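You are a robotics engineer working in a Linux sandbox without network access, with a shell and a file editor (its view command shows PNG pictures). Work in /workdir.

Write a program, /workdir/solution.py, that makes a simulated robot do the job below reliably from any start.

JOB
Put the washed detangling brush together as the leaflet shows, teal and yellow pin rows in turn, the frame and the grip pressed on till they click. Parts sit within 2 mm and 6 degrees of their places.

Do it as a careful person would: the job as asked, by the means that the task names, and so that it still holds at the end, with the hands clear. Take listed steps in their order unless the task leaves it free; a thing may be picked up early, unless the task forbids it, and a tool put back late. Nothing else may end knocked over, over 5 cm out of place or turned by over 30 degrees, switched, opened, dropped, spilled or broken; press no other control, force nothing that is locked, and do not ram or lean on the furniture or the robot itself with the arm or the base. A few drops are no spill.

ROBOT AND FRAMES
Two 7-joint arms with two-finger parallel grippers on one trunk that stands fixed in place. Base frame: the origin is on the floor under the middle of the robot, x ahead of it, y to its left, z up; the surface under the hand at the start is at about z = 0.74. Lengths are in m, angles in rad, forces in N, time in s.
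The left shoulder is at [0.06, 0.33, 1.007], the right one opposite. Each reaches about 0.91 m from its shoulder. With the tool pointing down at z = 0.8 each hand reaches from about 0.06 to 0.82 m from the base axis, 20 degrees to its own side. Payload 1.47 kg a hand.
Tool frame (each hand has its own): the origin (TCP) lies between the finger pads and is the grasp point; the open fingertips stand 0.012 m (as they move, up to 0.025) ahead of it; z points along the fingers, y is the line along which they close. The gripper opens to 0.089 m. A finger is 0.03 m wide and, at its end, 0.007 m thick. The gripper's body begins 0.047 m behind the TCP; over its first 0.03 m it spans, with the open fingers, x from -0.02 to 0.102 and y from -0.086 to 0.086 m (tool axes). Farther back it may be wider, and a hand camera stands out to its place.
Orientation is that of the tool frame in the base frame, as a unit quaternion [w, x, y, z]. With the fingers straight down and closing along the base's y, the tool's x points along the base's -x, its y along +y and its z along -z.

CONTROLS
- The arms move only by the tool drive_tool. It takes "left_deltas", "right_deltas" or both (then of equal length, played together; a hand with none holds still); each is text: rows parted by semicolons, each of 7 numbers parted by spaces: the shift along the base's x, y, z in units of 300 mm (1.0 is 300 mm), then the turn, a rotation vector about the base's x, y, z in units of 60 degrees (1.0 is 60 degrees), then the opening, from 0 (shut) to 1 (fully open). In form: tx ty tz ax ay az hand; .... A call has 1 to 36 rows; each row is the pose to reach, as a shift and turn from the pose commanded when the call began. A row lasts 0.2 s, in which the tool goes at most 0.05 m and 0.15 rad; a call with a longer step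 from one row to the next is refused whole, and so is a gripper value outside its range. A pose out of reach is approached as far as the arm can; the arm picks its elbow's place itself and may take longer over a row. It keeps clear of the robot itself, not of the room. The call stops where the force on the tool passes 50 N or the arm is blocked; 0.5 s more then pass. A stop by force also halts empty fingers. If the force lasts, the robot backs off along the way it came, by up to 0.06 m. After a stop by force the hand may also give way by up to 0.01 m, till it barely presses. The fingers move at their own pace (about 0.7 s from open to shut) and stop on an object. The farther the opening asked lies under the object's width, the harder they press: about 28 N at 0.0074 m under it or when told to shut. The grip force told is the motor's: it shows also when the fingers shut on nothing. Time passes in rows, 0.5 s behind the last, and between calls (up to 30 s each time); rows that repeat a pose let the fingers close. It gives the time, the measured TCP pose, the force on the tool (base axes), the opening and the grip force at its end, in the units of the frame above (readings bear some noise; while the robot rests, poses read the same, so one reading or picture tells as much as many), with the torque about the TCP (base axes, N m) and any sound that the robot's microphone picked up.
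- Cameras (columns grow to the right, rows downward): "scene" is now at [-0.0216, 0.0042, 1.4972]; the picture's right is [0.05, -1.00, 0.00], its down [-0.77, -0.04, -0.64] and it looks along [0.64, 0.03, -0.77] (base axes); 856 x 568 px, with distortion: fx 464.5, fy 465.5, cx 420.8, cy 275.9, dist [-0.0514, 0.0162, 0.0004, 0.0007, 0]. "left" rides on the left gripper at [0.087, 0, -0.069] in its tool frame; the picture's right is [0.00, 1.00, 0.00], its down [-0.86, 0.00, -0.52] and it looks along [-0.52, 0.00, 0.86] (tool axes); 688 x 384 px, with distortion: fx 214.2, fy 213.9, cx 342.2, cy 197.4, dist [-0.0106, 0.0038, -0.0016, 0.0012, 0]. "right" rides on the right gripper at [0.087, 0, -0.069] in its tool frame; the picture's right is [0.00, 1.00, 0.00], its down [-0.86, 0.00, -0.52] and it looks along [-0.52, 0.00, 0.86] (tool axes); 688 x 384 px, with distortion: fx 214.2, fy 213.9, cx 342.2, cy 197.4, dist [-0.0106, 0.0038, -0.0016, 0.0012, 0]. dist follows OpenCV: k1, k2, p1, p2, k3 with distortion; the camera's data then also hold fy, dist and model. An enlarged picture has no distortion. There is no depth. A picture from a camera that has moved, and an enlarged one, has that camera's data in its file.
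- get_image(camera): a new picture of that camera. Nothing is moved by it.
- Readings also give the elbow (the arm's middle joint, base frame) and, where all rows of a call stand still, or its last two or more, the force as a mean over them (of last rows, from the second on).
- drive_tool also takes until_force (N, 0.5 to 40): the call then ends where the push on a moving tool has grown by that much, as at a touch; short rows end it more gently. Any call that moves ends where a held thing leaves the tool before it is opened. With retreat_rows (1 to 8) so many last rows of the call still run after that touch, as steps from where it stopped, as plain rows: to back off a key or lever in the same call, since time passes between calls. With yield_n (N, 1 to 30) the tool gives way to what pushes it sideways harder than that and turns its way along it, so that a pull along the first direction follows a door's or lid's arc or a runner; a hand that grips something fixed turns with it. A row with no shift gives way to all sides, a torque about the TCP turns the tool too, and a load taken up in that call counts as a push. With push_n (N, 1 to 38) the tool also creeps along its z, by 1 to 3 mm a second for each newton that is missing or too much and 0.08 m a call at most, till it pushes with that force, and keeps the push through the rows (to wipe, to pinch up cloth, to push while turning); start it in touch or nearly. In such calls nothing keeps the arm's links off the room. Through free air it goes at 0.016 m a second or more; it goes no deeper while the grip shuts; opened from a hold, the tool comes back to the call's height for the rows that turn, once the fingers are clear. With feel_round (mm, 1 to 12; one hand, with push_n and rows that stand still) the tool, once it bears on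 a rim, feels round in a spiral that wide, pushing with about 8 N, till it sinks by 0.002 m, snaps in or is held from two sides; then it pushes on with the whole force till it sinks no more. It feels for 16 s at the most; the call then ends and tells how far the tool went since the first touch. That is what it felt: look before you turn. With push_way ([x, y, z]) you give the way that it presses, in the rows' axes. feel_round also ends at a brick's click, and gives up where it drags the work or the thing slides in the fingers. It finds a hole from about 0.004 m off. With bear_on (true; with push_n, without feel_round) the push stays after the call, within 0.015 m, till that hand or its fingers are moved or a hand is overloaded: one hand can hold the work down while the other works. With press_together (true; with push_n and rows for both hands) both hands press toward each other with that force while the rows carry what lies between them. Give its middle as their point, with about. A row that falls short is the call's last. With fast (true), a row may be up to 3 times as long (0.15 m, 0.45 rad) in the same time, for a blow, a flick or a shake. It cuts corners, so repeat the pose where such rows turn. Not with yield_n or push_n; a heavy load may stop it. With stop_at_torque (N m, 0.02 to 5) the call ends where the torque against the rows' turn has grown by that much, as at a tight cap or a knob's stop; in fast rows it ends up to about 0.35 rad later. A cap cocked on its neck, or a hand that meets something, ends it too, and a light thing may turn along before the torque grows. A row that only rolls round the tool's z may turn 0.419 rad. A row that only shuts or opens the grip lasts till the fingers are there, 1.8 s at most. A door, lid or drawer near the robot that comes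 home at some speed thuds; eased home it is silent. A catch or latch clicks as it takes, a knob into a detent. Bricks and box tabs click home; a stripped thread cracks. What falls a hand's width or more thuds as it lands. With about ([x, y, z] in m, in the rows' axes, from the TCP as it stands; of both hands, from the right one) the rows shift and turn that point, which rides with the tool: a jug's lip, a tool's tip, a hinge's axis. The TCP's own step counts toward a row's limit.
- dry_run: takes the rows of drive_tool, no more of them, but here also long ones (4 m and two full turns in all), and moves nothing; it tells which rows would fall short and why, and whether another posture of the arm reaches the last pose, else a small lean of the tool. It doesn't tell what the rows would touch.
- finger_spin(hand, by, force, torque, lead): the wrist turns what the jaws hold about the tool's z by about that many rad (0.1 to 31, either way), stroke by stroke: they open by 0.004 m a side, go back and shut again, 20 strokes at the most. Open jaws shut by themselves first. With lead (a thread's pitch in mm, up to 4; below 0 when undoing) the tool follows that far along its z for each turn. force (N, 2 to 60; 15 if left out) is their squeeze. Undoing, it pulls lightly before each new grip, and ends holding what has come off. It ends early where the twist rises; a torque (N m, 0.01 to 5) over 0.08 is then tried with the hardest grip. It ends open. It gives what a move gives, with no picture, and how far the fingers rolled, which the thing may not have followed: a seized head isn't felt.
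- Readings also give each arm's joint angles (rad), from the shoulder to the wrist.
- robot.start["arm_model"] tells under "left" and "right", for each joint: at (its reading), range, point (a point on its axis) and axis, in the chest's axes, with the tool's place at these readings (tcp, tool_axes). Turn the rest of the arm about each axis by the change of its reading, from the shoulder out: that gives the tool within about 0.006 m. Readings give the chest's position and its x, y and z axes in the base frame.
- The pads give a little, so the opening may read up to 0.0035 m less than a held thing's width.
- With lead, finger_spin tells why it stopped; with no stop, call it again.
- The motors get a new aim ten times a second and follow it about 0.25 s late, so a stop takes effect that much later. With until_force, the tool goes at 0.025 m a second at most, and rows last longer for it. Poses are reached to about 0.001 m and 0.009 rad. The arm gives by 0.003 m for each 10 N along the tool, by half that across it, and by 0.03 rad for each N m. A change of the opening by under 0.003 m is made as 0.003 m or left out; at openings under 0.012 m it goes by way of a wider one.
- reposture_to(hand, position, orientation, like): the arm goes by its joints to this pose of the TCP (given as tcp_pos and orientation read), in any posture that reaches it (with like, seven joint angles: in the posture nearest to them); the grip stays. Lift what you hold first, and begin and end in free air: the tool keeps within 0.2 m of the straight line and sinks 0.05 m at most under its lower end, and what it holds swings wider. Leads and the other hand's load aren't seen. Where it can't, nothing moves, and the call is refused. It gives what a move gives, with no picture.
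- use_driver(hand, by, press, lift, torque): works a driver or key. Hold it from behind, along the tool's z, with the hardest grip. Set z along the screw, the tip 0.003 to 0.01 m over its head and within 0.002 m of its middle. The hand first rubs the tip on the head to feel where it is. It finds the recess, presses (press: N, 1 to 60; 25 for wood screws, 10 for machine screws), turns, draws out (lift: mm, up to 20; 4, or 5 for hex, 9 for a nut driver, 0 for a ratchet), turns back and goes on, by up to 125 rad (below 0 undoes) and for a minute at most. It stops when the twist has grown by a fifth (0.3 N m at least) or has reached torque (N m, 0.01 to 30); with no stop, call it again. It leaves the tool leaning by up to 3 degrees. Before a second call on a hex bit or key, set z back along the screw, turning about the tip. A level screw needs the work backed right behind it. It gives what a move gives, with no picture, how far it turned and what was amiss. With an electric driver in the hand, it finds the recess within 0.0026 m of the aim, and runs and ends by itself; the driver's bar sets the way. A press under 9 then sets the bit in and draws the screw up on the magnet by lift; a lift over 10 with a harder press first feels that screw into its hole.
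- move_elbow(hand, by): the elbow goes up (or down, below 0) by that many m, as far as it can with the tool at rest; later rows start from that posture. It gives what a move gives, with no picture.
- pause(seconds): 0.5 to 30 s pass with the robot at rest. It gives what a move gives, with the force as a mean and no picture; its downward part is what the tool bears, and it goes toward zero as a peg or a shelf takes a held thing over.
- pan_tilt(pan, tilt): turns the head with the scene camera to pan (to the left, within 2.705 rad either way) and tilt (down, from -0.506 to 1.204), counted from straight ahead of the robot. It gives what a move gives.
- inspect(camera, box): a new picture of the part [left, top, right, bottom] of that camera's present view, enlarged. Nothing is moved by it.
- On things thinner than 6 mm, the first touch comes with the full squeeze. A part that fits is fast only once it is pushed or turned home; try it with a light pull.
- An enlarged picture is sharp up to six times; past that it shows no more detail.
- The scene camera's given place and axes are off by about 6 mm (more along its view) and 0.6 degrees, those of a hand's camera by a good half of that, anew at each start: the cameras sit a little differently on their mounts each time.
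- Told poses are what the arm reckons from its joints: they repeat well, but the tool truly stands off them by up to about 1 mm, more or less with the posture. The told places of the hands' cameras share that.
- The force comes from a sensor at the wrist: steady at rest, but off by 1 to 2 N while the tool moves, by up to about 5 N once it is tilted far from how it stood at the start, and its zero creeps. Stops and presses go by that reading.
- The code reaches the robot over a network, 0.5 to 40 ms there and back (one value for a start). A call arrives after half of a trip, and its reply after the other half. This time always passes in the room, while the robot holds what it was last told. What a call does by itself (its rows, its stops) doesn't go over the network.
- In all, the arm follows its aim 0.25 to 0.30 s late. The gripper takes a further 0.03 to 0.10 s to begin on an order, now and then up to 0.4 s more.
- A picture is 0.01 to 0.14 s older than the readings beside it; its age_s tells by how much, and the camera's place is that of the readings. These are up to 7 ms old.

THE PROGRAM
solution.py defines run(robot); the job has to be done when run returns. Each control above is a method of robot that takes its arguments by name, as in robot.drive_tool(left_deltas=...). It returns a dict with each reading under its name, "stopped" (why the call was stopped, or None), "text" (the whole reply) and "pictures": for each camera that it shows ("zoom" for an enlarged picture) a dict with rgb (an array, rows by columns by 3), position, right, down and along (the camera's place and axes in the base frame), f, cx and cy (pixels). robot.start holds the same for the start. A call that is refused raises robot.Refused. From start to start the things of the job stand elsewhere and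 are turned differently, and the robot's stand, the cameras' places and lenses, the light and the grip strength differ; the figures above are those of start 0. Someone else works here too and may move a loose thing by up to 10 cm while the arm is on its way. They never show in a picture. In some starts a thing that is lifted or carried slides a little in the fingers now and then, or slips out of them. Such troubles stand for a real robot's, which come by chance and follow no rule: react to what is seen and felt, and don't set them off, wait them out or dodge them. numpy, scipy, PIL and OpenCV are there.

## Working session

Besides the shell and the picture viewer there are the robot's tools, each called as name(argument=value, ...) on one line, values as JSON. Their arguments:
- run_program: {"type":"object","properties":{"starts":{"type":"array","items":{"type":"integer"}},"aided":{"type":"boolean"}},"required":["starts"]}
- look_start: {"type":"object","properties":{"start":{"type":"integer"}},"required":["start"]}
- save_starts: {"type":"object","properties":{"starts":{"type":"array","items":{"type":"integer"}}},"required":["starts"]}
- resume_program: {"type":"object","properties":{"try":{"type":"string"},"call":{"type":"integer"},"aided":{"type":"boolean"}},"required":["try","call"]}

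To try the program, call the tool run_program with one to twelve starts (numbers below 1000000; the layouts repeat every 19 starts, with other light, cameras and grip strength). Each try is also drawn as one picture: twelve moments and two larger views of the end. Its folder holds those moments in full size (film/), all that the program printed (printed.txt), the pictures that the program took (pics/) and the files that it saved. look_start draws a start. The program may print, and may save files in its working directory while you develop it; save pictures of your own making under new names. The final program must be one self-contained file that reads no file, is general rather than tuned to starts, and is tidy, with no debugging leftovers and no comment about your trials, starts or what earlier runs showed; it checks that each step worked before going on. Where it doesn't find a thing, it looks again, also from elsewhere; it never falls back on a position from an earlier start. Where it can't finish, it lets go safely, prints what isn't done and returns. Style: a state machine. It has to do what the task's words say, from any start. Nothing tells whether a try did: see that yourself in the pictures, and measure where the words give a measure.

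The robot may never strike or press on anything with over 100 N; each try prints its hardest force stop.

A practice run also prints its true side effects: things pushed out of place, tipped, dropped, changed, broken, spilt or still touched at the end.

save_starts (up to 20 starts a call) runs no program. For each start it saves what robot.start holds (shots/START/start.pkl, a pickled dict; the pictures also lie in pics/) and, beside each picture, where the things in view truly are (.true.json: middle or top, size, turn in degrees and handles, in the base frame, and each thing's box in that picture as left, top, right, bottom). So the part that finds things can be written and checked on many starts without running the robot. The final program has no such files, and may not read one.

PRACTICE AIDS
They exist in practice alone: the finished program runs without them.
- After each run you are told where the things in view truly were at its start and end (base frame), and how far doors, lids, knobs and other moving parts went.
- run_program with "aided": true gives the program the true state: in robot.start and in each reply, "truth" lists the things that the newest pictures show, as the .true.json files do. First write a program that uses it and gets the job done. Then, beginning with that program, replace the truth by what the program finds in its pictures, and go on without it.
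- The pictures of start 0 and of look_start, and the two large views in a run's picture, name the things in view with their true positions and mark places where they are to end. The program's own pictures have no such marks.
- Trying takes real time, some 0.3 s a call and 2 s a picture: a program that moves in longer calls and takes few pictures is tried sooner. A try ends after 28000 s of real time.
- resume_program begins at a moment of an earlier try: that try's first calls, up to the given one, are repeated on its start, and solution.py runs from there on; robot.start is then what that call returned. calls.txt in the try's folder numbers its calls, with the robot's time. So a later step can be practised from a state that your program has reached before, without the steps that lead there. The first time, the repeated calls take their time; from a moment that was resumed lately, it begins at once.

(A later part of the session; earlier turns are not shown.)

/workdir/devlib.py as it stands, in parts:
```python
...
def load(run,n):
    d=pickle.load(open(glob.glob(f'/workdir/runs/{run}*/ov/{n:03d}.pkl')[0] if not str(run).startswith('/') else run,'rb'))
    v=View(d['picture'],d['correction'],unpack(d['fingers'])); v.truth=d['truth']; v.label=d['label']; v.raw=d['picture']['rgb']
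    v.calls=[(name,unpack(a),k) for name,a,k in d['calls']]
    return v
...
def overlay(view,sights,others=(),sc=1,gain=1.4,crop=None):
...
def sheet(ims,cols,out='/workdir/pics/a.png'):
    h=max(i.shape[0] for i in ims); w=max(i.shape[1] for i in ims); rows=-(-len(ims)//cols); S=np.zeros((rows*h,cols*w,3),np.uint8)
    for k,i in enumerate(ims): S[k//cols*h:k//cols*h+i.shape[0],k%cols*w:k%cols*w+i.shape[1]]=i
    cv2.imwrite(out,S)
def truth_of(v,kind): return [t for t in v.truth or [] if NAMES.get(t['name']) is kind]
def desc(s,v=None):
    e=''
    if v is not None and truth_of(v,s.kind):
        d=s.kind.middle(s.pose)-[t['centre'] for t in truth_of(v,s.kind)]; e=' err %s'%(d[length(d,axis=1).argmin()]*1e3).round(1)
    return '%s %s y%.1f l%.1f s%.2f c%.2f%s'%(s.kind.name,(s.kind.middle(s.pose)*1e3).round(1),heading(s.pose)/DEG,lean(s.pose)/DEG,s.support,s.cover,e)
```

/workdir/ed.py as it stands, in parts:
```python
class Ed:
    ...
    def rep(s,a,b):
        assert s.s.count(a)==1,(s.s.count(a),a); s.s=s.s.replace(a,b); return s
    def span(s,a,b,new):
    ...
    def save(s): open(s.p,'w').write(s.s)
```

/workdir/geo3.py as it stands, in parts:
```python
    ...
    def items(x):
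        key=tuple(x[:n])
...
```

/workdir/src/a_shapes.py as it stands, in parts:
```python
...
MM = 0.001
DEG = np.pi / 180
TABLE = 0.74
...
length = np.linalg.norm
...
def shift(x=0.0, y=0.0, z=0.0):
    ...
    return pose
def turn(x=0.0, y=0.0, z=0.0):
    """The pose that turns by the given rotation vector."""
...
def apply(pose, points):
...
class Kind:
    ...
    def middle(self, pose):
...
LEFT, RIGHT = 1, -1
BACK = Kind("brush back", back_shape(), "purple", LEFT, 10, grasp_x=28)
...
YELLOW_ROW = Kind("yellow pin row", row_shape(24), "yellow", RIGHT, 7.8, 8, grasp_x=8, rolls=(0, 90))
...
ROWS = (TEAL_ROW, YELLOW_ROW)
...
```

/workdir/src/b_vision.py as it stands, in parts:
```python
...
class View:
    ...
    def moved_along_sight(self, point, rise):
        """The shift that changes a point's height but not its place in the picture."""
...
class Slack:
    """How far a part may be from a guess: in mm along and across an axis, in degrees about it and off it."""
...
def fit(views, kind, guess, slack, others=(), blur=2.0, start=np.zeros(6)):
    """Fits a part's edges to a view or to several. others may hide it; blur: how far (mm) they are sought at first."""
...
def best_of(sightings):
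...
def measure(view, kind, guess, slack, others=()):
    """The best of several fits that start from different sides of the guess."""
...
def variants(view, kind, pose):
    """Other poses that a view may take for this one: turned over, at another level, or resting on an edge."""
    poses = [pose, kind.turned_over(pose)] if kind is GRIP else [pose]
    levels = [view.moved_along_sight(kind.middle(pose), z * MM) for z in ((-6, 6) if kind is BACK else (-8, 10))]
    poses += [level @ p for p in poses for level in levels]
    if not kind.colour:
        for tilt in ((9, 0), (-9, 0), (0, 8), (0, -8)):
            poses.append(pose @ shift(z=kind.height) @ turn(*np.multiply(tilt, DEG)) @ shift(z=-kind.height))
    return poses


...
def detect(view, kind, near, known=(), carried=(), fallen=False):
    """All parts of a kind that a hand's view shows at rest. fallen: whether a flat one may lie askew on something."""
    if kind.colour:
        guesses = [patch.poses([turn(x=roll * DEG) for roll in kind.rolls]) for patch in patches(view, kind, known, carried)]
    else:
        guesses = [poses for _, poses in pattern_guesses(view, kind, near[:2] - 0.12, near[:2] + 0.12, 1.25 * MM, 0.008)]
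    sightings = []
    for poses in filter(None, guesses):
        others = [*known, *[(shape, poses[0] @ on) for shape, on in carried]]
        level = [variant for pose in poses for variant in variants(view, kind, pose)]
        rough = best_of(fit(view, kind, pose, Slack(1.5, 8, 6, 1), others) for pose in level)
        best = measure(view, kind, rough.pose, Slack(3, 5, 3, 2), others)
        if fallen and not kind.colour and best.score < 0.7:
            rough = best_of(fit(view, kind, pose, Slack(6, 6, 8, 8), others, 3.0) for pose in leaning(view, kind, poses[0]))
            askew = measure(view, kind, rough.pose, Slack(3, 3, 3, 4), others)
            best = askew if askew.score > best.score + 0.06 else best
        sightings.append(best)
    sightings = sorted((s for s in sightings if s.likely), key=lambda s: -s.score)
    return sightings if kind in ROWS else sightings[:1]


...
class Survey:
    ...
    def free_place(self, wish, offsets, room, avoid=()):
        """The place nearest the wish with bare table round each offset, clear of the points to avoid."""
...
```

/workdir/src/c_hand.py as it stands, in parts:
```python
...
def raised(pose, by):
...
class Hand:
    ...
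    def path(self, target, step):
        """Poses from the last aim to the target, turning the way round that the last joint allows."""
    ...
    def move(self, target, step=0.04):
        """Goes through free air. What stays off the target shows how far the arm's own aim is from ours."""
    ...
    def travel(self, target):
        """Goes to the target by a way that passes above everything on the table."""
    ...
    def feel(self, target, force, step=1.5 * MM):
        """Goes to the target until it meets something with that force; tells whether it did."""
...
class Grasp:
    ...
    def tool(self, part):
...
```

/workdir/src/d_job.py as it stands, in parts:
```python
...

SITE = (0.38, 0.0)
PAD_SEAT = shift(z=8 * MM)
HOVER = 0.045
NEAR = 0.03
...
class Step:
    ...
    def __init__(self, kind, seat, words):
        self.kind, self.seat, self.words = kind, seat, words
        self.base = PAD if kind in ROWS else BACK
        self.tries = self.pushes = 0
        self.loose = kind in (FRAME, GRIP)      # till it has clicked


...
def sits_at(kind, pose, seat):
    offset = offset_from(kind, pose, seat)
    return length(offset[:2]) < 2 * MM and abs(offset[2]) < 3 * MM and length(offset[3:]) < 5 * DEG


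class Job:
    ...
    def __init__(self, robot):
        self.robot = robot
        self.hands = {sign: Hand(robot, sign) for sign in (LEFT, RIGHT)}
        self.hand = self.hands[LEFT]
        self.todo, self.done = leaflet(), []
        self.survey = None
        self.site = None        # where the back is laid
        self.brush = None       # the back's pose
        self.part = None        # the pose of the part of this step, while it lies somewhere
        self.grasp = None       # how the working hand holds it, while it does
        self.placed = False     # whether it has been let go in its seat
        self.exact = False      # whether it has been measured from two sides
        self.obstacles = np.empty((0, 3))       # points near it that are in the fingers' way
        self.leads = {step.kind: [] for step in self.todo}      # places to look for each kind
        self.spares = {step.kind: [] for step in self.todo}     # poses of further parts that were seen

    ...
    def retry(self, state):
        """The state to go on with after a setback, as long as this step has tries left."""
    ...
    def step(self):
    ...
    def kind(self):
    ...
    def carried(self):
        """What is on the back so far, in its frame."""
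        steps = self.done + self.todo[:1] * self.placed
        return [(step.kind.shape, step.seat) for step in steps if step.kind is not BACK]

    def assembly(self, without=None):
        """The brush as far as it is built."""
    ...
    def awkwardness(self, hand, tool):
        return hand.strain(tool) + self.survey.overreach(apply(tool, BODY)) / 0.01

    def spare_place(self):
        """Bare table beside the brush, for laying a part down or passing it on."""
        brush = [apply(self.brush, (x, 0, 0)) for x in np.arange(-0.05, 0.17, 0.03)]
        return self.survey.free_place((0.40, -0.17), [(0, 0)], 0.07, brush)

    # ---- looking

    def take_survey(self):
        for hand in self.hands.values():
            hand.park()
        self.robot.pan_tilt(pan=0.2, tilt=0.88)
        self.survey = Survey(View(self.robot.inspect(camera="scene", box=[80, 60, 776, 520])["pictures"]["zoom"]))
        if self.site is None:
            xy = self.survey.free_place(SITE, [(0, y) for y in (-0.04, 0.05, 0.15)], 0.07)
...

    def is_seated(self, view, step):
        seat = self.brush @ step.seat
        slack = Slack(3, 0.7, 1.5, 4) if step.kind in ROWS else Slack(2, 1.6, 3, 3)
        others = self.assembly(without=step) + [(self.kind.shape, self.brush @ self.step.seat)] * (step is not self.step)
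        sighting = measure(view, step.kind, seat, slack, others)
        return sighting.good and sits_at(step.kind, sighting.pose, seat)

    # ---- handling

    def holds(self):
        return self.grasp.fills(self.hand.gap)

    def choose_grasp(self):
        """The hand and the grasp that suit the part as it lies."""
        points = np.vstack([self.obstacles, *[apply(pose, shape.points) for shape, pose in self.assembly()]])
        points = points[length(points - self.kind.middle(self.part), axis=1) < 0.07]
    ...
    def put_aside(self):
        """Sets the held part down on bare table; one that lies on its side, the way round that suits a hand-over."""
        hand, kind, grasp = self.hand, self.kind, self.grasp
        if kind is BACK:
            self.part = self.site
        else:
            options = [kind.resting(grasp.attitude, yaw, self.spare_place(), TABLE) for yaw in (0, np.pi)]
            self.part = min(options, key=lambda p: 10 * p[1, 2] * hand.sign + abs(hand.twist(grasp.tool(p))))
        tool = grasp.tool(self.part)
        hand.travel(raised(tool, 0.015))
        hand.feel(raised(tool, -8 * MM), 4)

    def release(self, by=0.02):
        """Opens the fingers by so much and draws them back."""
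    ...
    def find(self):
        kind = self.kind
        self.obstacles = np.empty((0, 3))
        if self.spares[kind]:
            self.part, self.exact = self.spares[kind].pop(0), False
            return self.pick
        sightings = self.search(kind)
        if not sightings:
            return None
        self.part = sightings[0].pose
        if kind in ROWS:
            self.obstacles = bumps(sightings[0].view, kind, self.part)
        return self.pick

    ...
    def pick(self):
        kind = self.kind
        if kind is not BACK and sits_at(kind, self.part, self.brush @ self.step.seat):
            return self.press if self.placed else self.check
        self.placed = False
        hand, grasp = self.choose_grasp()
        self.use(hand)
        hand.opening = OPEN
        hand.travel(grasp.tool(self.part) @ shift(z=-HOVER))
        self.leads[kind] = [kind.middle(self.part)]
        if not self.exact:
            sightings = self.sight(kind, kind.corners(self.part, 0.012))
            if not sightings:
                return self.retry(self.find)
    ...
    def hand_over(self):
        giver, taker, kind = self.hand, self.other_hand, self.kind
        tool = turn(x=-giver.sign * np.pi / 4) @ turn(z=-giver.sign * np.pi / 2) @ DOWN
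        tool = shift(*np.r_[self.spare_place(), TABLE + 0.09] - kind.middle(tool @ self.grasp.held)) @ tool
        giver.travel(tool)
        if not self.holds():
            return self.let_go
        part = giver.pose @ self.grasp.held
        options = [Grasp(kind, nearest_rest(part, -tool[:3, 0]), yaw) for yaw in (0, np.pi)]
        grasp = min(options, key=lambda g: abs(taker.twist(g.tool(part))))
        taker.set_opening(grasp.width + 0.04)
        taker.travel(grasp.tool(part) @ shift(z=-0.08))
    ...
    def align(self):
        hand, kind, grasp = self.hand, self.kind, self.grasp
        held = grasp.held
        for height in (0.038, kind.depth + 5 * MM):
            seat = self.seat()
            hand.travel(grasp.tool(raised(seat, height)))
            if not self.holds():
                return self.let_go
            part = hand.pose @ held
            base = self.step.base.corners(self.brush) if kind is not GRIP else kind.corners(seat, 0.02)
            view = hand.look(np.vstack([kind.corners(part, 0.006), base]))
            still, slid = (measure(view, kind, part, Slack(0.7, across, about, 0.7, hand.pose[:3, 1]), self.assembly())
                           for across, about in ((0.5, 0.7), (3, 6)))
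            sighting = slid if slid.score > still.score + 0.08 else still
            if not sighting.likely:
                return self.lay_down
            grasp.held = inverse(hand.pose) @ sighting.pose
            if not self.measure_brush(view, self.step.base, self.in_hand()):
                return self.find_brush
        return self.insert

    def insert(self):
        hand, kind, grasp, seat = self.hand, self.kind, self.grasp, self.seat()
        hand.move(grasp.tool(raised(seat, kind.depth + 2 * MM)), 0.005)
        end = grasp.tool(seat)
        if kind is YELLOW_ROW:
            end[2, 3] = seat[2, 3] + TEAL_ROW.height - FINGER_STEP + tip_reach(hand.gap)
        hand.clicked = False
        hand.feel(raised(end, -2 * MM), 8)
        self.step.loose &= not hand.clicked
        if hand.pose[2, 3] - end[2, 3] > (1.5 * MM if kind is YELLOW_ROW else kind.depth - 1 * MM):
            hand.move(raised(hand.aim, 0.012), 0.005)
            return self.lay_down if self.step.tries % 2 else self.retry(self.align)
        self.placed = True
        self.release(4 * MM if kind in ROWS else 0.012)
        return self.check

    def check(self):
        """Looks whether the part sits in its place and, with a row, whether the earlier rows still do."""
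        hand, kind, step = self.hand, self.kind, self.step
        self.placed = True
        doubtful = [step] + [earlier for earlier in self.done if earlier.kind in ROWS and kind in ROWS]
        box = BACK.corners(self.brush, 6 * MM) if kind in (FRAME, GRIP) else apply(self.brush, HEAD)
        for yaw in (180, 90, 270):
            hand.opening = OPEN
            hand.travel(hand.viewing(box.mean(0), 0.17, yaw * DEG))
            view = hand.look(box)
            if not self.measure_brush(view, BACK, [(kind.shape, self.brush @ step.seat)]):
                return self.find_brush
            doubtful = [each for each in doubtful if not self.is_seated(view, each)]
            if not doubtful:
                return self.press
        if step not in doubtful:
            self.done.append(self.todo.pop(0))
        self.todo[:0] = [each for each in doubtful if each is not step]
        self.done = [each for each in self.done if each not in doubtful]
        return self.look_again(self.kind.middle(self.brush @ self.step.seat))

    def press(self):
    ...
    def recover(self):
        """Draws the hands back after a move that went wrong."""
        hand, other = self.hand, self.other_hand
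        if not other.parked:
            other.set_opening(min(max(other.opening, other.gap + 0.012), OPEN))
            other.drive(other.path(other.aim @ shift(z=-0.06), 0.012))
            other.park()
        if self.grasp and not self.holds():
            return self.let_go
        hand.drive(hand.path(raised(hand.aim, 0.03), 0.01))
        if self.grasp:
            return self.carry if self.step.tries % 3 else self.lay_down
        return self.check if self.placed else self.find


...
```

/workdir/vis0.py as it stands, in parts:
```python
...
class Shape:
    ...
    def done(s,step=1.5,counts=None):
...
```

```bash
cd /workdir && cat src/z_dev.py ed.py summ.py
```

```text
# ================================================================ DEV ONLY
ONLY = ONLY_LIST
DROP = DROP_LIST
CAP = 1700 if DROP else 1100
import pickle, os, time, functools, traceback
_log = open("log.txt", "w") if os.path.basename(os.getcwd())[:3].isdigit() else open("/tmp/log.txt", "w")
np.set_printoptions(precision=1, suppress=True, linewidth=250)
_G = dict(n=0, view=None, fits=[], truth=None, job=None, t=0, depth=0)
_NAMES = {"brush back": "brush back", "slotted pad": "slotted pad", "teal pin row": "long pin row", "yellow pin row": "short pin row", "frame": "grey frame", "handle grip": "handle grip"}
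_KINDS = [BACK, PAD, TEAL_ROW, YELLOW_ROW, FRAME, GRIP]
def say(*a):
    print(*a, file=_log, flush=True)
def _flush():
    v = _G["view"]
    if v is None: return
    im = np.clip(v.image[..., ::-1] * 1.4, 0, 255).astype(np.uint8).copy()
    cs, _ = cv2.findContours(v.paint(v.fingers).astype(np.uint8), cv2.RETR_LIST, cv2.CHAIN_APPROX_SIMPLE)
    cv2.drawContours(im, cs, -1, (255, 100, 0), 1)
    for s, others in _G["fits"]:
        P = s.kind.shape.points[v.edge_points(s.kind.shape, s.pose, others)]
        for u in v.pixels(apply(s.pose, P)): cv2.circle(im, tuple(int(a) for a in np.clip(u, -999, 999) * 16), 8, (0, 0, 255) if s.good else (255, 0, 255), -1, cv2.LINE_AA, 4)
    cv2.putText(im, "%d %s" % (v.n, v.label), (4, 16), 0, 0.55, (255, 255, 255), 1, cv2.LINE_AA)
    os.makedirs("ov", exist_ok=True); cv2.imwrite("ov/%03d.jpg" % v.n, im)
    pickle.dump(dict(picture=v.picture, correction=inverse(v.told) @ v.pose, fingers=v.finger_args, calls=v.calls, truth=v.truth, label=v.label), open("ov/%03d.pkl" % v.n, "wb"))
    _G["view"], _G["fits"] = None, []
def _pack(x):
    if isinstance(x, Kind): return ("KIND", _KINDS.index(x))
    if isinstance(x, Shape):
        k = [k for k in _KINDS if k.shape is x]
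        return ("SHAPE", _KINDS.index(k[0])) if k else ("FINGERS", x.gap)
    if isinstance(x, Slack): return ("SLACK", x.along, x.across, x.about, x.off, x.axis)
    if isinstance(x, (list, tuple)): return [_pack(i) for i in x]
    return x
_fs = fingers_shape
def fingers_shape(gap):
    s = _fs(gap); s.gap = gap; return s
_vi = View.__init__
def _view_init(self, picture, correction=np.eye(4), fingers=()):
    _flush(); _vi(self, picture, correction, fingers)
    _G["n"] += 1; self.n, self.picture, self.calls, self.truth, self.label = _G["n"], picture, [], _G["truth"], _G.get("label", "")
    self.finger_args = _pack(list(fingers)); _G["view"] = self
View.__init__ = _view_init
def _desc(s):
    text = "%s %s y%.1f l%.1f s%.2f c%.2f" % (s.kind.name, s.kind.middle(s.pose) * 1e3, heading(s.pose) / DEG, lean(s.pose) / DEG, s.support, s.cover)
    T = [t for t in _G["truth"] or [] if t["name"] == _NAMES[s.kind.name]]
    if T:
        d = s.kind.middle(s.pose) - [t["centre"] for t in T]; i = length(d, axis=1).argmin(); text += " err %s tilt %s" % (d[i] * 1e3, T[i]["tilt"])
    return text + ("" if s.good else " BAD")
def _wrap_vision(name, others_at):
    f = globals()[name]
    def g(views, *a, **k):
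        _G["depth"] += 1
        try: r = f(views, *a, **k)
        finally: _G["depth"] -= 1
        view = np.atleast_1d(views)[-1]
        if not _G["depth"]:
            view.calls.append((name, _pack(a), k)); others = a[others_at] if len(a) > others_at else ()
            for s in (r if isinstance(r, list) else [r]):
                say("      v%d %s %s" % (view.n, name, _desc(s)))
                if view is _G["view"]: _G["fits"].append((s, others))
            if r == []: say("      v%d %s %s: none" % (view.n, name, a[0].name))
        return r
    globals()[name] = g
_wrap_vision("fit", 3); _wrap_vision("measure", 3); _wrap_vision("detect", 2); _wrap_vision("examine", 2)
_feel = Hand.feel
def _feel2(self, target, force, *a, **k):
    r = _feel(self, target, force, *a, **k)
    say("      feel %s %gN -> %s left %s f %s gap %.1f" % (self.side, force, r, (self.pose - target)[:3, 3] * 1e3, self.force, self.gap * 1e3)); return r
Hand.feel = _feel2
_cal = Hand.calibrate
def _cal2(self, back):
    r = _cal(self, back); c = six_of(self.correction)
    say("      calib", self.side, c[:3] * 1e3, (c[3:] / DEG).round(2).tolist(), None if r is None else (r[:3, 3] * 1e3, round(heading(r) / DEG, 2)), "res %.2f" % _G.get("res", -1)); return r
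Hand.calibrate = _cal2
_lsq = least_squares
def least_squares(*a, **k):
    r = _lsq(*a, **k); _G["res"] = np.abs(r.fun).max(); return r
class _Robot:
    def __init__(self, robot): self._r = robot; self.start = robot.start; self.Refused = robot.Refused; self.count = 0
    def __getattr__(self, name):
        def call(**k):
            self.count += 1; _G["call"] = self.count
            d = getattr(self._r, name)(**k)
            if d.get("pictures"): _G["truth"] = d.get("truth")
            _G["t"] = d.get("t", _G["t"])
            extra = [l for l in d["text"].split("\n") if not l.startswith(("left_", "right_", "chest", "head", "t:", "left joints", "right joints")) and "changed by as much" not in l and not l.startswith("stops so far")]
            if extra and name not in ("inspect", "get_image"): say("      >>", " | ".join(extra)[:300])
            return d
        return call
def _wrap_state(name):
    f = getattr(Job, name)
    def g(self):
        h = self.hand; _G["label"] = "%s %s" % (name, self.step.words if self.todo else "")
        say("%5.0f c%d %s [%s] try %s %s gap %.1f" % (_G["t"], _G.get("call", 0), name.upper(), self.step.words if self.todo else "", self.step.tries if self.todo else "", h.side, h.gap * 1e3))
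        if _G["t"] > CAP and name not in ("let_go",): say("      !! time cap"); return None
        try: return f(self)
        except Exception as e:
            say("      !!", type(e).__name__, e)
            if not isinstance(e, Trouble): traceback.print_exc(file=_log); _log.flush()
            raise
    g.__name__ = name; setattr(Job, name, g)
for _name in STATE_NAMES:
    _wrap_state(_name)
_choose = Job.choose_grasp
def _choose2(self):
    hand, g = _choose(self); t = g.tool(self.part)
    say("      grasp %s %s w%.0f room %.1f pitch %.0f held %s awk %.1f way %d/%d" % (hand.side, "upright" if g.upright else "passable" if g.passable else "other", g.width * 1e3, g.room * 1e3, g.pitch / DEG, g.held[:3, 3] * 1e3, self.awkwardness(hand, t), g.in_the_way(self.part, self.obstacles), len(self.obstacles)))
    return hand, g
Job.choose_grasp = _choose2
if DROP:
    _align = Job.align
    def _align2(self):
        step, hand = self.step, self.hand
        rng = _G.setdefault("rng", np.random.default_rng(abs(hash(os.getcwd())) % 2 ** 32))
        if step.kind.name.split()[-1] in DROP and step.tries < 3 and not getattr(step, "dropped", 0) and self.holds():
            step.dropped = 1; u = rng.random(); target = self.grasp.tool(raised(self.seat(), 0.038))
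            top = raised(target, max(0, TRAVEL - target[2, 3]))
            if u < 0.65:
                hand.move(raised(hand.aim, max(0.001, TRAVEL - hand.aim[2, 3]) * (1 if u > 0.1 else rng.random())), 0.02)
                poses = hand.path(top, 0.04); k = int(rng.integers(0, max(1, len(poses) - 2))) if u > 0.1 else 0
                hand.drive(poses[:k]); poses = poses[k:k + 3] if u > 0.1 else [raised(hand.aim, 0.01)]
            else:
                hand.travel(shift(*rng.normal(0, 0.008, 2)) @ (top if u < 0.85 else target)); poses = [raised(hand.aim, -0.004)]
            say("      >> DROP u=%.2f at %s" % (u, hand.pose[:3, 3] * 1e3))
            hand.opening = min(hand.gap + 0.008, OPEN); hand.drive(poses); hand.set_opening(0.0)
            raise Trouble("dropped on purpose")
        return _align(self)
    Job.align = _align2
def _judge(job):
    T = _G["truth"] or []; B = [t for t in T if t["name"] == "brush back"]
    if not B: return
    back = shift(*B[0]["centre"]) @ turn(z=B[0]["yaw"] * DEG) @ shift(*-BACK.shape.middle); out = []
    for s in leaflet()[1:]:
        want = s.kind.middle(back @ s.seat); C = [t for t in T if t["name"] == _NAMES[s.kind.name]]
        if not C: out.append("%s unseen" % s.words); continue
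        t = min(C, key=lambda t: length(t["centre"] - want)); d = (t["centre"] - want) * 1e3
        if length(d[:2]) > 2.2 or not -1.2 < d[2] < 0.7 or t["tilt"] > 4: out.append("%s off %s tilt %s" % (s.words, d, t["tilt"]))
    say("JUDGE", out or "all in place")
def run(robot):
    t0 = time.process_time()
    try:
        job = _G["job"] = Job(_Robot(robot))
        if ONLY: job.todo = [s for s in job.todo if s.kind.name.split()[-1] in ONLY]
        job.run()
        _G["truth"] = job.robot.inspect(camera="scene", box=[200, 200, 650, 500]).get("truth"); _judge(job)
        say('END todo', [s.words for s in job.todo])
    finally:
        _flush(); say("cpu %.0f" % (time.process_time() - t0))
class Ed:
    def __init__(s,name): s.p='/workdir/src/'+name; s.s=open(s.p).read()
    def rep(s,a,b):
        assert s.s.count(a)==1,(s.s.count(a),a); s.s=s.s.replace(a,b); return s
    def span(s,a,b,new):
        assert s.s.count(a)==1,(s.s.count(a),a); i=s.s.index(a); j=s.s.index(b,i+1) if b else len(s.s); s.s=s.s[:i]+new+s.s[j:]; return s
    def save(s): open(s.p,'w').write(s.s)
import sys,glob,re
for d in sorted(glob.glob('/workdir/runs/%s_start*'%sys.argv[1]),key=lambda d:int(d.split('start')[-1])):
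    try: L=open(d+'/log.txt').read().split('\n')
    except FileNotFoundError: print(d,'no log'); continue
    st=[(i,re.match(r'\s*(\d+) c(\d+) (\w+) \[(.*)\] try (\d*)',l)) for i,l in enumerate(L)]; st=[(i,m) for i,m in st if m]
    print('==',d.split('/')[-1],'t',st[-1][1][1],'|',' '.join(l[:90] for l in L if l.startswith(('END','JUDGE','cpu'))),'| snaps',sum('heard: snap' in l for l in L),'presses',sum(m[3]=='PRESS' for i,m in st))
    seen={}
    for (i,a),(j,b) in zip(st,st[1:]):
        ev=[l.strip()[:110] for l in L[i:j] if ('!!' in l and 'stopped in' not in l) or ('>>' in l and 'heard: snap' not in l)]
        key=(a[3],a[4],b[3],str(ev)[:12])
        if not ((a[4]==b[4] and a[5]!=b[5]) or ev): continue
        seen[key]=seen.get(key,0)+1
        if seen[key]<=2: print('   L%d c%s %s [%s] -> %s try %s'%(i+1,a[2],a[3],a[4][:24],b[3],b[5]),'; '.join(ev).replace('the commanded pose is now the measured one','').replace('stopped in ',''))
```

```bash
cd /workdir && cat t7.py | head -40; cat t6.py; cat devlib.py
```

```text
from devlib import *
import os,sys
R={}
def add(k,s,P):
    o=offset_from(s.kind,s.pose,P); R.setdefault((s.kind.name[:4],k),[]).append((s.support,s.cover,length(o[:2])*1e3,o[2]*1e3,length(o[3:])/DEG))
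S=Slack(3,0.7,1.5,2.5)
for f in sorted(glob.glob('runs/018_start%s/ov/*.pkl'%sys.argv[1])):
    if sys.argv[1]=='6' and int(f[-7:-4])>85: break
    d=pickle.load(open(f,'rb'))
    if not (d['label'].startswith('check') and 'row' in d['label']): continue
    v=load(os.path.abspath(f),0)
    for i,(name,a,k) in enumerate(v.calls[1:]):
        kind,seat,_,others=a
        add('true',measure(v,kind,seat,S,others),seat)
        if i: continue
        for tag,P in (('8up',shift(z=-0.007)@seat),('lean',seat@turn(x=.45)),('lean',seat@turn(x=-.45)),('slope',seat@shift(z=-.004)@turn(y=.19)),('side',seat@shift(y=.005)),('side',seat@shift(y=-.005))):
            add(tag,measure(v,kind,P,S,others),P)
        for y in (-0.026,0.026):
            P=seat@shift(y=y); T=[t['centre'] for t in truth_of(v,kind)]
            if length(T-kind.middle(P),axis=1).min()>0.01 and abs(P[1,3]-others[1][1][1,3])<0.042: add('missing',measure(v,kind,P,S,others+[(kind.shape,seat)]),P)
np.set_printoptions(precision=2)
for k,a in sorted(R.items()):
    a=np.array(a,float); ok=(a[:,2]<2)&(abs(a[:,3])<3)&(a[:,4]<6); print(k,len(a),'min',a.min(0),'max',a.max(0),'near',ok.mean().round(2),'cover of near',np.sort(a[ok,1])[[0,ok.sum()//2,-1]] if ok.any() else '')
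# regression of detect on stored views
from devlib import *
import os,sys
pat,fallen=sys.argv[1],int(sys.argv[2]); bad=0;n=0;t0=time.process_time()
for f in sorted(glob.glob('runs/%s/ov/*.pkl'%pat)):
    d=pickle.load(open(f,'rb'))
    if not d['calls'] or d['calls'][0][0]!='detect': continue
    v=load(os.path.abspath(f),0); _,a,k=v.calls[0]; a=list(a[:4])+[()]*(4-len(a[:4]))
    t=time.process_time(); R=detect(v,*a,bool(fallen)); t=time.process_time()-t; n+=1
    T=truth_of(v,a[0]); msg=[]
    for s in R:
        if not T: msg.append('no truth '+desc(s)); continue
        tt=min(T,key=lambda t:length(t['centre']-s.kind.middle(s.pose))); e=length(tt['centre']-s.kind.middle(s.pose))
        dl=abs(lean(s.pose)/DEG-tt['tilt'])
        if e>(0.009 if (v.pose==v.told).all() else 0.004) or dl>7: msg.append(desc(s,v)+' tilt %s'%tt['tilt'])
    if msg or not R: bad+=1; print(f[5:],v.label[:20],'%.1fs'%t,msg or 'none')
print(n,'views',bad,'odd','%.1f s each'%((time.process_time()-t0)/n))
import pickle,time,glob,json,sys
exec(''.join(open('/workdir/src/'+f).read() for f in ('a_shapes.py','b_vision.py','c_hand.py','d_job.py')))
np.set_printoptions(precision=2,suppress=True,linewidth=200)
NAMES={'brush back':BACK,'slotted pad':PAD,'long pin row':TEAL_ROW,'short pin row':YELLOW_ROW,'grey frame':FRAME,'handle grip':GRIP}
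KINDS=[BACK,PAD,TEAL_ROW,YELLOW_ROW,FRAME,GRIP]
def unpack(x):
    if isinstance(x,tuple):
        if x[0]=='KIND': return KINDS[x[1]]
        if x[0]=='SHAPE': return KINDS[x[1]].shape
        if x[0]=='FINGERS': return fingers_shape(x[1])
        if x[0]=='SLACK': return Slack(*x[1:])
    if isinstance(x,list): return [unpack(i) for i in x]
    return x
def load(run,n):
    d=pickle.load(open(glob.glob(f'/workdir/runs/{run}*/ov/{n:03d}.pkl')[0] if not str(run).startswith('/') else run,'rb'))
    v=View(d['picture'],d['correction'],unpack(d['fingers'])); v.truth=d['truth']; v.label=d['label']; v.raw=d['picture']['rgb']
    v.calls=[(name,unpack(a),k) for name,a,k in d['calls']]
    return v
def redo(v,i=0):
    name,a,k=v.calls[i]; r=globals()[name](v,*a,**k); others=a[2 if name=='detect' else 3] if len(a)>(2 if name=='detect' else 3) else ()
    return (r if isinstance(r,list) else [r]),others
def overlay(view,sights,others=(),sc=1,gain=1.4,crop=None):
    im=cv2.resize(np.clip(view.raw[...,::-1]*gain,0,255).astype(np.uint8),None,fx=sc,fy=sc,interpolation=cv2.INTER_CUBIC)
    cs,_=cv2.findContours(view.paint(view.fingers).astype(np.uint8),cv2.RETR_LIST,cv2.CHAIN_APPROX_SIMPLE)
    cv2.drawContours(im,[(c*sc).astype(np.int32) for c in cs],-1,(255,100,0),1)
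    for s in sights:
        P=s.kind.shape.points[view.edge_points(s.kind.shape,s.pose,others)]
        for u in view.pixels(apply(s.pose,P)): cv2.circle(im,tuple(int(a) for a in ((u+0.5)*sc-0.5)*16),8,(0,0,255),-1,cv2.LINE_AA,4)
    if crop is not None: im=im[int(crop[1]*sc):int(crop[3]*sc),int(crop[0]*sc):int(crop[2]*sc)]
    return im
def sheet(ims,cols,out='/workdir/pics/a.png'):
    h=max(i.shape[0] for i in ims); w=max(i.shape[1] for i in ims); rows=-(-len(ims)//cols); S=np.zeros((rows*h,cols*w,3),np.uint8)
    for k,i in enumerate(ims): S[k//cols*h:k//cols*h+i.shape[0],k%cols*w:k%cols*w+i.shape[1]]=i
    cv2.imwrite(out,S)
def truth_of(v,kind): return [t for t in v.truth or [] if NAMES.get(t['name']) is kind]
def desc(s,v=None):
    e=''
    if v is not None and truth_of(v,s.kind):
        d=s.kind.middle(s.pose)-[t['centre'] for t in truth_of(v,s.kind)]; e=' err %s'%(d[length(d,axis=1).argmin()]*1e3).round(1)
    return '%s %s y%.1f l%.1f s%.2f c%.2f%s'%(s.kind.name,(s.kind.middle(s.pose)*1e3).round(1),heading(s.pose)/DEG,lean(s.pose)/DEG,s.support,s.cover,e)
```

```bash
cd /workdir && cat > e1.py <<'EOF'
from ed import Ed
e=Ed('d_job.py')
e.rep("""        self.tries = self.pushes = 0
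""","""        self.tries = self.pushes = 0
        self.placed = False                     # whether the seat may hold its part already
""")
e.rep("""    return length(offset[:2]) < 2 * MM and abs(offset[2]) < 3 * MM and length(offset[3:]) < 5 * DEG
""","""    play = 8 * DEG if kind in ROWS else 5 * DEG
    return length(offset[:2]) < 2 * MM and abs(offset[2]) < 3 * MM and length(offset[3:]) < play
""")
e.rep("""        self.placed = False     # whether it has been let go in its seat
""","")
e.rep("""        steps = self.done + self.todo[:1] * self.placed
        return [(step.kind.shape, step.seat) for step in steps if step.kind is not BACK]
""","""        return [(step.kind.shape, step.seat) for step in self.done + self.todo if step.placed]
""")
e.span("    def spare_place(self):","    # ---- looking",'''    def spare_place(self, side):
        """Bare table on one side of the brush, for laying a part down or passing it on."""
        brush = [apply(self.brush, (x, 0, 0)) for x in np.arange(-0.05, 0.17, 0.03)]
        return self.survey.free_place(SPARE_PLACES[side], [(0, 0)], 0.07, brush)

''')
e.rep("""SITE = (0.38, 0.0)
""","""SITE = (0.38, 0.0)
SPARE_PLACES = {LEFT: (0.40, 0.28), RIGHT: (0.40, -0.17)}
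""")
e.rep("self.spare_place(), TABLE) for yaw","self.spare_place(hand.sign), TABLE) for yaw")
e.rep("np.r_[self.spare_place(), TABLE + 0.09]","np.r_[self.spare_place(RIGHT), TABLE + 0.09]")
e.span("    def is_seated(self, view, step):","    # ---- handling",'''    def is_seated(self, view, step):
        """Whether a view shows a step's part in its seat. Rows stand too close to tell by edges, so their colour counts."""
        seat = self.brush @ step.seat
        others = self.assembly(without=step) + [(self.kind.shape, self.brush @ self.step.seat)] * (step is not self.step)
        if step.kind in ROWS:
            return fit(view, step.kind, seat, Slack(1, 0.6, 1, 1.5), others, 1.0).cover > 0.85
        sighting = measure(view, step.kind, seat, Slack(2, 1.6, 3, 3), others)
        return sighting.good and sits_at(step.kind, sighting.pose, seat)

''')
e.rep("""        kind = self.kind
        self.obstacles = np.empty((0, 3))
        if self.spares""","""        kind = self.kind
        if self.step.placed:
            return self.check
        self.obstacles = np.empty((0, 3))
        if self.spares""")
e.rep("""            return self.press if self.placed else self.check
        self.placed = False
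""","""            self.step.placed = True
            return self.press
""")
e.rep("""        held = grasp.held
        for height in (0.038, kind.depth + 5 * MM):
            seat = self.seat()
            hand.travel(grasp.tool(raised(seat, height)))
            if not self.holds():
                return self.let_go
""","""        held = grasp.held
        hand.travel(grasp.tool(raised(self.seat(), 0.06)))
        for height in (0.038, kind.depth + 5 * MM):
            seat = self.seat()
            if not self.holds() or hand.feel(grasp.tool(raised(seat, height)), 7, 5 * MM):
                return self.withdraw
""")
e.rep("""            sighting = slid if slid.score > still.score + 0.08 else still
""","""            rise = (kind.middle(slid.pose) - kind.middle(still.pose))[2]
            sighting = slid if slid.score > still.score + 0.08 and rise < 1.5 * MM else still
""")
e.rep("""            hand.move(raised(hand.aim, 0.012), 0.005)
            return self.lay_down if self.step.tries % 2 else self.retry(self.align)
        self.placed = True
        self.release(4 * MM if kind in ROWS else 0.012)
        return self.check
""",'''            return self.withdraw
        self.step.placed = True
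        self.release(4 * MM if kind in ROWS else 0.012)
        return self.check

    def withdraw(self):
        """Lifts a part that has met something, to aim anew or to take it afresh. A row's slot may be taken."""
        if not self.holds():
            return self.let_go
        self.hand.move(raised(self.hand.aim, 0.012), 0.005)
        if self.step.tries % 2 == 0:
            return self.retry(self.align)
        self.step.placed = self.kind in ROWS
        return self.lay_down
''')
e.rep("""        hand, kind, step = self.hand, self.kind, self.step
        self.placed = True
""","""        hand, kind, step = self.hand, self.kind, self.step
""")
e.rep("""        self.done = [each for each in self.done if each not in doubtful]
""","""        self.done = [each for each in self.done if each not in doubtful]
        self.step.placed = False
""")
e.rep("""        self.done.append(self.todo.pop(0))
        self.placed = False
""","""        self.done.append(self.todo.pop(0))
""")
e.rep("        return self.check if self.placed else self.find\n","        return self.find\n")
e.save()
e=Ed('b_vision.py')
e.rep("""    levels = [view.moved_along_sight(kind.middle(pose), z * MM) for z in ((-6, 6) if kind is BACK else (-8, 10))]
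""","""    rises = (-6, 6) if kind is BACK else () if kind in ROWS else (-8, 10)
    levels = [view.moved_along_sight(kind.middle(pose), rise * MM) for rise in rises]
""")
e.rep("""        rough = best_of(fit(view, kind, pose, Slack(1.5, 8, 6, 1), others) for pose in level)
        best = measure(view, kind, rough.pose, Slack(3, 5, 3, 2), others)
""","""        height = 0.3 if kind in ROWS else 3
        rough = best_of(fit(view, kind, pose, Slack(height / 2, 8, 6, 1), others) for pose in level)
        best = measure(view, kind, rough.pose, Slack(height, 5, 3, 2), others)
""")
e.save()
EOF
python3 e1.py; cat build.sh; cat t5.py
```

```text
#!/bin/sh
cd /workdir
cat src/a_shapes.py src/b_vision.py src/c_hand.py src/d_job.py > solution.py
if [ "$1" = dev ]; then
  python3 - <<'PY'
import re,os
job=open('src/d_job.py').read(); names=re.findall(r"    def (\w+)\(self\):", job[job.index("# ---- states"):])
dev=open("src/z_dev.py").read().replace("STATE_NAMES",repr(names)).replace("ONLY_LIST",repr(os.environ.get("ONLY","").split())).replace("DROP_LIST",repr(os.environ.get("DROP","").split()))
open('solution.py','a').write(dev)
PY
fi
python3 -c "import solution" && wc -l solution.py
import re,glob,sys,numpy as np
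def err(k):
    q=re.search(r'(measure|detect|examine) (.*?) \[(.*?)\] y(\S+) l(\S+) s(\S+) c(\S+) err \[(.*?)\]',k)
    return q and (q[2],np.array(q[8].split(),float),float(q[5]),float(q[6])*float(q[7]))
for f in sorted(glob.glob('runs/%s/log.txt'%sys.argv[1])):
    L=open(f).read().split('\n'); out=[]
    for i,l in enumerate(L):
        m=re.match(r'\s*(\d+) c(\d+) ALIGN \[(.*)\] try (\d+)',l)
        if not m or 'CARRY' not in L[i-1] or int(m[4])>2: continue
        before=[err(k) for k in L[max(0,i-5):i] if err(k)]; M=[]
        for k in L[i+1:i+9]:
            if re.match(r'\s*\d+ c\d+',k): break
            if err(k): M.append(err(k))
        b='%+.0f'%before[-1][1][2] if before else '?'
        if len(M)>=2: out.append('%s%s'%(m[3][:3],'(pick z%s still %s slid %s ds %.2f)'%(b,M[0][1].round(0),M[1][1].round(0),M[1][3]-M[0][3]) if np.abs(M[0][1]).max()>2.2 else ''))
        else: out.append(m[3][:3]+'(DROP z%s)'%b)
    print(f.split('/')[1],' '.join(out).replace('.',' ').replace('  ',' '))
```

```bash
cd /workdir && cat > t8.py <<'EOF'
# row check with the tight fit: cover of true and false hypotheses
from devlib import *
import os,sys
R={}
S=Slack(1,0.6,1,1.5)
def add(k,kind,P,others): R.setdefault((kind.name[:4],k),[]).append(fit(v,kind,P,S,others,1.0).cover)
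for f in sorted(glob.glob('runs/018_start[26]/ov/*.pkl')):
    if 'start6' in f and int(f[-7:-4])>85: break
    d=pickle.load(open(f,'rb'))
    if not (d['label'].startswith('check') and 'row' in d['label']): continue
    v=load(os.path.abspath(f),0)
    for i,(name,a,k) in enumerate(v.calls[1:]):
        kind,seat,_,others=a
        add('true',kind,seat,others)
        if i: continue
        for tag,P in (('lean',seat@turn(x=.45)),('lean',seat@turn(x=-.45)),('slope',seat@shift(z=-.004)@turn(y=.19)),('side',seat@shift(y=.005)),('side',seat@shift(y=-.005))):
            add(tag,kind,P,others)
        for y in (-0.026,0.026):
            P=seat@shift(y=y); T=[t['centre'] for t in truth_of(v,kind)]
            if length(T-kind.middle(P),axis=1).min()>0.01 and abs(P[1,3]-others[1][1][1,3])<0.042: add('missing',kind,P,others+[(kind.shape,seat)])
for k,a in sorted(R.items()): print(k,len(a),np.percentile(a,[0,10,50,90,100]).round(2),'pass',(np.array(a)>0.85).mean().round(2))
EOF
python3 t8.py & (python3 t6.py '018_start*' 0 | cut -c1-200 | tail -15) ; wait; nproc
```

```text
('teal', 'lean') 34 [0.21 0.39 0.69 0.78 0.82] pass 0.0
('teal', 'missing') 8 [0. 0. 0. 0. 0.] pass 0.0
('teal', 'side') 34 [0.35 0.45 0.73 0.81 0.85] pass 0.0
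('teal', 'slope') 17 [0.77 0.83 0.93 0.97 0.97] pass 0.71
('teal', 'true') 55 [0.91 0.95 1.   1.   1.  ] pass 1.0
('yell', 'lean') 22 [0.12 0.31 0.59 0.69 0.85] pass 0.05
('yell', 'missing') 8 [0. 0. 0. 0. 0.] pass 0.0
('yell', 'side') 22 [0.34 0.35 0.59 0.74 0.82] pass 0.0
('yell', 'slope') 11 [0.78 0.82 0.92 1.   1.  ] pass 0.82
('yell', 'true') 16 [0.89 0.94 0.98 1.   1.  ] pass 1.0
018_start2/ov/003.pkl find brush back laid 0.7s ['brush back [552.7 184.7 747.9] y-158.9 l0.6 s0.60 c1.00 err [-5.3  1.7 -0.1] tilt 0']
018_start2/ov/004.pkl pick brush back laid 0.9s ['brush back [552.1 180.8 747.9] y-158.9 l0.3 s0.71 c1.00 err [-5.9 -2.2 -0.1] tilt 0']
018_start2/ov/006.pkl calibrate brush back 0.9s ['brush back [387.   50.5 747.4] y90.4 l0.3 s0.81 c1.00 err [ 4.   4.5 -0.6] tilt 0']
018_start2/ov/012.pkl calibrate brush back 0.8s ['brush back [383.9  47.1 753.1] y90.0 l0.8 s0.72 c1.00 err [0.9 1.1 5.1] tilt 0']
018_start6/ov/004.pkl pick brush back laid 0.9s ['brush back [642.1 121.6 744.2] y-23.7 l0.4 s0.64 c1.00 err [ 0.1  1.6 -3.8] tilt 0']
018_start6/ov/006.pkl calibrate brush back 0.9s ['brush back [385.1  48.6 743. ] y89.9 l0.5 s0.74 c0.97 err [ 4.1 -1.4 -5. ] tilt 0']
018_start6/ov/078.pkl find yellow pin row  1.3s ['yellow pin row [ 653.5 -204.7  760. ] y-3.4 l1.7 s0.61 c1.00 err [-2.5 -7.7  0. ] tilt 0']
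018_start6/ov/189.pkl find yellow pin row  0.4s ['yellow pin row [354.2 -33.7 760. ] y-6.4 l0.7 s0.27 c0.88 err [-14.8  21.3  -1. ] tilt 90']
018_start6/ov/190.pkl pick yellow pin row  0.1s none
018_start6/ov/335.pkl find_brush yellow pi 1.3s ['brush back [370.6  40.2 738.4] y85.8 l0.7 s0.40 c0.81 err [-2.4 14.2 -9.6] tilt 0']
46 views 10 odd 1.4 s each
2
```

```bash
cd /workdir && grep -n -B3 -A6 "v78 " runs/018_start6/log.txt | cut -c1-170 | head -24; python3 - <<'EOF'
from devlib import *
v=load('018_start6',78); a=v.calls[0][1]; R=detect(v,*a)
print([desc(s,v) for s in R]); print([t['centre'] for t in truth_of(v,YELLOW_ROW)])
sheet([overlay(v,R,a[2])],1)
EOF
```

```text
203-  437 c294 PRESS [teal pin row in slot 7] try 0 right gap 88.4
204-  437 c294 NEXT_STEP [teal pin row in slot 7] try 0 right gap 88.4
205-  437 c294 FIND [yellow pin row in slot 2] try 0 right gap 88.4
206:      v78 detect yellow pin row [ 660.9 -197.7  769.3] y-2.2 l1.2 s0.68 c0.99 err [ 4.9 -0.7  9.3] tilt 0
207:      v78 detect yellow pin row [663.7 -88.4 760.6] y-2.9 l1.3 s0.60 c0.98 err [ 0.7 -1.4  0.6] tilt 0
208:      v78 detect yellow pin row [ 660.6 -143.3  760.4] y-3.2 l0.3 s0.54 c0.86 err [ 0.6 -1.3  0.4] tilt 0
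209-  450 c303 PICK [yellow pin row in slot 2] try 0 right gap 88.4
210-      grasp right upright w5 room 9.0 pitch 0 held [ 8.  -0.  40.8] awk 0.0 way 0/1571
211-      v79 detect yellow pin row [663.5 -88.1 761.5] y-2.8 l0.7 s0.61 c0.98 err [ 0.5 -1.1  1.5] tilt 0
212-      v79 detect yellow pin row [ 660.1 -142.9  760.9] y-3.0 l0.5 s0.58 c0.90 err [ 0.1 -0.9  0.9] tilt 0
213-      grasp right upright w5 room 9.0 pitch 0 held [ 8.  -0.  40.8] awk 0.0 way 0/1571
214-      v80 measure yellow pin row [663.3 -87.8 761.4] y-3.0 l0.6 s0.65 c0.98 err [ 0.3 -0.8  1.4] tilt 0
['yellow pin row [ 653.5 -204.7  760. ] y-3.4 l1.7 s0.61 c1.00 err [-2.5 -7.7  0. ]', 'yellow pin row [663.4 -88.6 760. ] y-2.9 l1.4 s0.60 c0.99 err [ 0.4 -1.6  0. ]', 'yellow pin row [ 660.3 -143.5  760. ] y-3.3 l0.3 s0.54 c0.85 err [ 0.3 -1.5  0. ]']
[[0.663, -0.087, 0.76], [0.66, -0.142, 0.76], [0.656, -0.197, 0.76]]
```

View /workdir/pics/a.png

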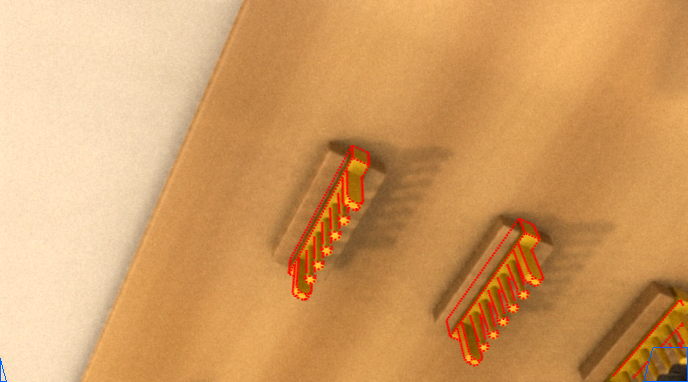

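```bash
cd /workdir && ./build.sh dev
```

```text
1731 solution.py
```

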